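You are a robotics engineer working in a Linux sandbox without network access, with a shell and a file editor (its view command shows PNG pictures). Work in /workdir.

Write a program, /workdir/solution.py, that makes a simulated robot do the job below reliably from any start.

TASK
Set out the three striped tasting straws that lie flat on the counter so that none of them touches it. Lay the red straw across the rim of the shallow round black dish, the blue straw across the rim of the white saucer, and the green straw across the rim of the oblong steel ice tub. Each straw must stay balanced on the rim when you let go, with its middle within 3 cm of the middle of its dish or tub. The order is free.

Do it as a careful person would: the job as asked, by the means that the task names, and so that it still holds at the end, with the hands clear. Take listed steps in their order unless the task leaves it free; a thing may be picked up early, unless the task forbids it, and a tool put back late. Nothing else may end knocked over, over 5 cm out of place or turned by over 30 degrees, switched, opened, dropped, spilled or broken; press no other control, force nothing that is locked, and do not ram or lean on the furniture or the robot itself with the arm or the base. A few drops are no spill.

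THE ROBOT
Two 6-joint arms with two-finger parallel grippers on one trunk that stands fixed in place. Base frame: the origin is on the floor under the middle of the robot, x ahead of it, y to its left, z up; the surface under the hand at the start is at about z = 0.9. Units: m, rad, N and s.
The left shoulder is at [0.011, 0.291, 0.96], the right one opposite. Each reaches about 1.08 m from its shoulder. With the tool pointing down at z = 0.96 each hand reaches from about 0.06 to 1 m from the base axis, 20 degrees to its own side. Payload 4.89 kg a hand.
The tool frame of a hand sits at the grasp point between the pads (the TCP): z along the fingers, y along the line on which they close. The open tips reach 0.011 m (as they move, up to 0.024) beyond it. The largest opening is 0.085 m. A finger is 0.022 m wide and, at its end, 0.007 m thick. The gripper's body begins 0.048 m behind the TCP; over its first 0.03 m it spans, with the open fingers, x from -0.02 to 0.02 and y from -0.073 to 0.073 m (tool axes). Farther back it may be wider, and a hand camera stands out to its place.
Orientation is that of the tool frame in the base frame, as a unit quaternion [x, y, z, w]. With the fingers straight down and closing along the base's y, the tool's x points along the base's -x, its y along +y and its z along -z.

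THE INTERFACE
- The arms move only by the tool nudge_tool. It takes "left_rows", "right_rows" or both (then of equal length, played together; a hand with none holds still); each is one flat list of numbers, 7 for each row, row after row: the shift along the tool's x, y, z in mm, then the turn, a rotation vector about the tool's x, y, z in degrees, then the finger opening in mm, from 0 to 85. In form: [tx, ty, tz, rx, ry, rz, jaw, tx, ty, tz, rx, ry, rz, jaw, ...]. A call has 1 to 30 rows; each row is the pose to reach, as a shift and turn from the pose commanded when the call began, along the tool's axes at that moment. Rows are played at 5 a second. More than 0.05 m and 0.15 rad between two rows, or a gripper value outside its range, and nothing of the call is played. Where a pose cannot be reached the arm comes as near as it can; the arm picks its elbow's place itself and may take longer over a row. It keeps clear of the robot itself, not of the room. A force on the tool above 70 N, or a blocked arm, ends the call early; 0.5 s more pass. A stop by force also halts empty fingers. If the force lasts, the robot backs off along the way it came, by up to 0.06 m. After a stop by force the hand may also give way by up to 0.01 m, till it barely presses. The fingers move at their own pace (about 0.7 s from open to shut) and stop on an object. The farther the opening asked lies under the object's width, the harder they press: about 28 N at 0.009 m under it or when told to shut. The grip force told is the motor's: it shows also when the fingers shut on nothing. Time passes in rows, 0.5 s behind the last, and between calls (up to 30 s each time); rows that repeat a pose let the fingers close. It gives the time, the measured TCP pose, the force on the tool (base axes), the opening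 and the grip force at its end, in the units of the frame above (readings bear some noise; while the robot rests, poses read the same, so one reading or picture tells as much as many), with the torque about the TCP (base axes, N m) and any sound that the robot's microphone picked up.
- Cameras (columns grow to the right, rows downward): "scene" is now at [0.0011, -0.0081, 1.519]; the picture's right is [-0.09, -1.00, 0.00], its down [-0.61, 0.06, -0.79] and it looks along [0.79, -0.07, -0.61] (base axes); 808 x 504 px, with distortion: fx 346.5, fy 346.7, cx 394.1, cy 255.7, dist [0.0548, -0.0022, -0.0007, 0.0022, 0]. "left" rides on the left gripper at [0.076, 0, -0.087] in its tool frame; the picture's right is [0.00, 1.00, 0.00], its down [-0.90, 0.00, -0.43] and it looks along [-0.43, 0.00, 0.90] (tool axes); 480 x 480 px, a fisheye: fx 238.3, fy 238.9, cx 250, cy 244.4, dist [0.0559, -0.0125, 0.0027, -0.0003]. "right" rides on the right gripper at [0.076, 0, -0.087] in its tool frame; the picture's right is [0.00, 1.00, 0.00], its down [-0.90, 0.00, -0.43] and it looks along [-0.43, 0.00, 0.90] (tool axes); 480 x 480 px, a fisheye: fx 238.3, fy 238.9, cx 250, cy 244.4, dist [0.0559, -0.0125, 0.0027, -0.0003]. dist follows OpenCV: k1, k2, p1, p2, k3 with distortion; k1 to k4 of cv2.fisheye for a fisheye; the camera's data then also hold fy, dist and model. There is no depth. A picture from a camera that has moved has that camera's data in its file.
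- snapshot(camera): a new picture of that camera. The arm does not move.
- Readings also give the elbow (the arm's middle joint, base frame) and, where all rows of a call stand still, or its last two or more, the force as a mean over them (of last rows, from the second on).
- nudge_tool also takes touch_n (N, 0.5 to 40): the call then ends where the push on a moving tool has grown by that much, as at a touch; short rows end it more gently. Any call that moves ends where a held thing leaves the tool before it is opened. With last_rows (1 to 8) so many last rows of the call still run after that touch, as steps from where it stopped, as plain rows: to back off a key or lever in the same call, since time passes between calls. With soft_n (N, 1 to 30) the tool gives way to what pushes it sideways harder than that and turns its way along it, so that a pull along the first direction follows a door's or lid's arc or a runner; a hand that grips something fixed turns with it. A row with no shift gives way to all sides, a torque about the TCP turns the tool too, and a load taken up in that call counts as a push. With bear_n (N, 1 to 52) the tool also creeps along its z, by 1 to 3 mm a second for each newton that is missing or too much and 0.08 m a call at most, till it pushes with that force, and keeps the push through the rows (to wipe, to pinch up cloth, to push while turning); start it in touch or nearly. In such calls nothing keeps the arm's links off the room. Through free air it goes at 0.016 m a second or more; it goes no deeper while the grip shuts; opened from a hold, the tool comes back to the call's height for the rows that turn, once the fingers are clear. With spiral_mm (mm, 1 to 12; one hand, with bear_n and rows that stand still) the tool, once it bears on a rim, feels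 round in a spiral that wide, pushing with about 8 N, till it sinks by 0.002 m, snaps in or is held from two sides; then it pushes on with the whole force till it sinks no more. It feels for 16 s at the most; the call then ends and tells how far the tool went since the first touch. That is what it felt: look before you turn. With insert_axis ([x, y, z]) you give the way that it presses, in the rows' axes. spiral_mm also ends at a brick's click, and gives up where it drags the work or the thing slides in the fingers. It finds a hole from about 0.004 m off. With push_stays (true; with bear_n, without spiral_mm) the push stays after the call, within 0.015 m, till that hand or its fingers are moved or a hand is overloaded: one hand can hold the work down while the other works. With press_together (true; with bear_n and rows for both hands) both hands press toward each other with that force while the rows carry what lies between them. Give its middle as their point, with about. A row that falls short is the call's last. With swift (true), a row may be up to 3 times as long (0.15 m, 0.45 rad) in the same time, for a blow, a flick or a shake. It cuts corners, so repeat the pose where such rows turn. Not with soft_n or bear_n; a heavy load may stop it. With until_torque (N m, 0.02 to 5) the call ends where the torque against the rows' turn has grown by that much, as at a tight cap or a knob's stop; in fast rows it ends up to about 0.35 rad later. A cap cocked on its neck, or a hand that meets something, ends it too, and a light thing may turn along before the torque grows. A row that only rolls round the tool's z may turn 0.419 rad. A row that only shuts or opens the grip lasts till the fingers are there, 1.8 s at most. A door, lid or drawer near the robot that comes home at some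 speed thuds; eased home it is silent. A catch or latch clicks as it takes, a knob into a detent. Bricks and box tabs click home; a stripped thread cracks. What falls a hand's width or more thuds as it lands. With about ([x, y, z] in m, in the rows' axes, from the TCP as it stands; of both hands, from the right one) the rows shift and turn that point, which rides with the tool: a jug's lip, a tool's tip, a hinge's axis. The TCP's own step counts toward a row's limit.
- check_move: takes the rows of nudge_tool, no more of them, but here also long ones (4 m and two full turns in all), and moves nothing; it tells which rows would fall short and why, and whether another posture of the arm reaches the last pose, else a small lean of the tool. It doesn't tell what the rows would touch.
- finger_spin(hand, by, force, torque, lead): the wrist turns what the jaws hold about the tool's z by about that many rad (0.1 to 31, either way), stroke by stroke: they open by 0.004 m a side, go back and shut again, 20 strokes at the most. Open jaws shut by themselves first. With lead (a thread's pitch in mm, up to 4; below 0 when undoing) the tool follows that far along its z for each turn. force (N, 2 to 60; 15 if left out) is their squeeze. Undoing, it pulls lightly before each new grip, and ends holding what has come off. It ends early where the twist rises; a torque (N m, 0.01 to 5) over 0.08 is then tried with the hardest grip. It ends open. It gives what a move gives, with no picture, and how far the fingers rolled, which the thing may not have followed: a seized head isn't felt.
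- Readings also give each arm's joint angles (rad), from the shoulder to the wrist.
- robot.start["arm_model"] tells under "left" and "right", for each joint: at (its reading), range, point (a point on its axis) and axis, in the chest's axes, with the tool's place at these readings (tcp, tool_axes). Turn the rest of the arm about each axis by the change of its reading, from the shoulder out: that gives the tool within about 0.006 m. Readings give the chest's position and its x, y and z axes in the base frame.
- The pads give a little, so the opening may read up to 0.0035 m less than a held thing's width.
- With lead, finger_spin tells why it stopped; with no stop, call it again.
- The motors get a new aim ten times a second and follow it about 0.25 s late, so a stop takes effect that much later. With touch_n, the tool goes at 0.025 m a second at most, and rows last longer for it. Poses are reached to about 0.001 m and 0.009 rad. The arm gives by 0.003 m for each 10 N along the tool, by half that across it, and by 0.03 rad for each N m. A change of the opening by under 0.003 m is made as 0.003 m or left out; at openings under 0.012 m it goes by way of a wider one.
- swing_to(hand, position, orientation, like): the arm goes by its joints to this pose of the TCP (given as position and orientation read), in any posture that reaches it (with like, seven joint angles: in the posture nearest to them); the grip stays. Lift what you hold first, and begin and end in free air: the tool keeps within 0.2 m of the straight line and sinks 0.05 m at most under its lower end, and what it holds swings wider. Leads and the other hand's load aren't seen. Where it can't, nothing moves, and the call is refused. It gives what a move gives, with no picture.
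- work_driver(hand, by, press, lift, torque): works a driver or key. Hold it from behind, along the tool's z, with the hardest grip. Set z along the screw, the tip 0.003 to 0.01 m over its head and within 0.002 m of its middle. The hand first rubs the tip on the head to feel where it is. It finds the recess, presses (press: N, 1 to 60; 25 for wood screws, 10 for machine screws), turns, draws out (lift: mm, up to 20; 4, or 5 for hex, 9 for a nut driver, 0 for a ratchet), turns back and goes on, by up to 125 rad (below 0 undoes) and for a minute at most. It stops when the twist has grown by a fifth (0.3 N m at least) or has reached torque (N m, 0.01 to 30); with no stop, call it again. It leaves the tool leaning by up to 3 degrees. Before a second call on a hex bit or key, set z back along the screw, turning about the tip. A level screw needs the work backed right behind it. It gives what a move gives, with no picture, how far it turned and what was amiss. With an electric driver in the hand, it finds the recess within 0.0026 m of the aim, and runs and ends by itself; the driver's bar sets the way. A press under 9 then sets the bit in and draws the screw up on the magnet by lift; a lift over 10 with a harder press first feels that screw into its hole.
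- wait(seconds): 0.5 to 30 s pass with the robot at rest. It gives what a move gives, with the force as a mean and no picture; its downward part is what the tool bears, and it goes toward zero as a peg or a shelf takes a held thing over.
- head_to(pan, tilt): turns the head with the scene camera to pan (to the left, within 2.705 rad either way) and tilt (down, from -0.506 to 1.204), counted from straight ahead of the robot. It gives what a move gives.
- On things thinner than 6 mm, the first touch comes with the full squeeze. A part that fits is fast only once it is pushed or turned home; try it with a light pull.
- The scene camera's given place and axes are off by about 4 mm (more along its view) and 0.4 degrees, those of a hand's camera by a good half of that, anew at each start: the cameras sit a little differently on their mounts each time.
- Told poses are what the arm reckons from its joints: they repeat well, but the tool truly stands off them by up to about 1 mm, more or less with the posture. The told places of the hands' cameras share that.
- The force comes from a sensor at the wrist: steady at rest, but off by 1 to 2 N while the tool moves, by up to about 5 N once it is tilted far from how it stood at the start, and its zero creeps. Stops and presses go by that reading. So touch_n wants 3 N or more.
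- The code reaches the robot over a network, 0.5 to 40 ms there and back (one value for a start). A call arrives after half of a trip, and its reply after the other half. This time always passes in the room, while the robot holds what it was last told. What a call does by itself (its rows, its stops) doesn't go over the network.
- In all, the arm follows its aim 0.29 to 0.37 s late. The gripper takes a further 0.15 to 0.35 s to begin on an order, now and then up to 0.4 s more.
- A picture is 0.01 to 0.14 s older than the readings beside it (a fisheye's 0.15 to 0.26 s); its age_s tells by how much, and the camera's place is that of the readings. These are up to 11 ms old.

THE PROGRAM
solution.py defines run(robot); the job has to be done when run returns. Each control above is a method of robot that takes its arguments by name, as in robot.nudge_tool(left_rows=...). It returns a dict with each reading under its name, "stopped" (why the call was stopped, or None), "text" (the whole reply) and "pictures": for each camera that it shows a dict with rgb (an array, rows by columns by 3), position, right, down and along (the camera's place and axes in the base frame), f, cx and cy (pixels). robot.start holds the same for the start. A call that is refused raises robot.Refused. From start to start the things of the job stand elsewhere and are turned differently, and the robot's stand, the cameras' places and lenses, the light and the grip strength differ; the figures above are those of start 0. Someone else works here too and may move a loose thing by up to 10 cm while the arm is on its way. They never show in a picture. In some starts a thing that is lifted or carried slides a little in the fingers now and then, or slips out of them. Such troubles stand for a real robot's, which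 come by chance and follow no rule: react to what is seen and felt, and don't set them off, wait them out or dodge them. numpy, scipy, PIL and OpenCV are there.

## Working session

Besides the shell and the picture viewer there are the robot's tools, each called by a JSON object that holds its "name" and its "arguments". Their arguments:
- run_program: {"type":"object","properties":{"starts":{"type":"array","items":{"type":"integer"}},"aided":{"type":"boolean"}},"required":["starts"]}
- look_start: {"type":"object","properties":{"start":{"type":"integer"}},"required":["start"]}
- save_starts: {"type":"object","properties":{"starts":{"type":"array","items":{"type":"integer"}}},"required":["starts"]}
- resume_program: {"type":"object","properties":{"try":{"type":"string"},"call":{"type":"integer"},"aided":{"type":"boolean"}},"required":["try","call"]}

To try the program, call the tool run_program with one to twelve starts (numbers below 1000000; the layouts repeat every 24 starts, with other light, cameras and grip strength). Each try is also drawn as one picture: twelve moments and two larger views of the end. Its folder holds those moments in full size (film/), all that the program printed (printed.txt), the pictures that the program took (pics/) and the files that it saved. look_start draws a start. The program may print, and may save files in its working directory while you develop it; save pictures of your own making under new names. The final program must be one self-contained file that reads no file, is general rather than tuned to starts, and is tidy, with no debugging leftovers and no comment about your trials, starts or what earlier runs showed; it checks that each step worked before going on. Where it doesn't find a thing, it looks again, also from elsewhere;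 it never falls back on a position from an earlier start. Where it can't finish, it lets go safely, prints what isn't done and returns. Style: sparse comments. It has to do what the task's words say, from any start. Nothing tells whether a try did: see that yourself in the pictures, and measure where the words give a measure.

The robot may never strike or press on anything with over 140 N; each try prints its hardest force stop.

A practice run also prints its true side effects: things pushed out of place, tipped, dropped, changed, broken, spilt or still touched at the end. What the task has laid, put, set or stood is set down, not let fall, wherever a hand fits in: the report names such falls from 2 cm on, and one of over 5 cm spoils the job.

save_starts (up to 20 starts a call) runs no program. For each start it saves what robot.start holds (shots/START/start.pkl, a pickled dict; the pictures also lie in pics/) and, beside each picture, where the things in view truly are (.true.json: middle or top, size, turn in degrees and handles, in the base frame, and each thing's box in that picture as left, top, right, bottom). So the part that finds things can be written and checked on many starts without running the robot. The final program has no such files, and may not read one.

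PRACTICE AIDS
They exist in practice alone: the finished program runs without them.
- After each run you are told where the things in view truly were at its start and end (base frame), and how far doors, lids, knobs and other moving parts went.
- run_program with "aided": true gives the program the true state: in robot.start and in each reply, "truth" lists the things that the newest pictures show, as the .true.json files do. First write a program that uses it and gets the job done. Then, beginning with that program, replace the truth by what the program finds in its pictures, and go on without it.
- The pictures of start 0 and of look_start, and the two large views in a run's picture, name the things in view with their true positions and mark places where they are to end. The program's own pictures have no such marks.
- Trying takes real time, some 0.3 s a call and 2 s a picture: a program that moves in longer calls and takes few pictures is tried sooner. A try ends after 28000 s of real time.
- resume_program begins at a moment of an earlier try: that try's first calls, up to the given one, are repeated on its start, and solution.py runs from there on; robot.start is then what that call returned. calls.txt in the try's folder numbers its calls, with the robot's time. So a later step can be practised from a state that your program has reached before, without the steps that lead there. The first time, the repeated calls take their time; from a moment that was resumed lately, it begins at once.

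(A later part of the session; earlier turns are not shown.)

```bash
cd /workdir && cmp solution.py dev/final_v5.py && echo same && python3 -m py_compile solution.py && wc -l solution.py && grep -nE "open\(|truth|pickle|imwrite|\.save\(|LOG" solution.py; ls runs | tail -3; ls runs/040 | head -20
```

```text
same
870 solution.py
040_start59009
040_start60019
040_start61005ls: cannot access 'runs/040': No such file or directory
```

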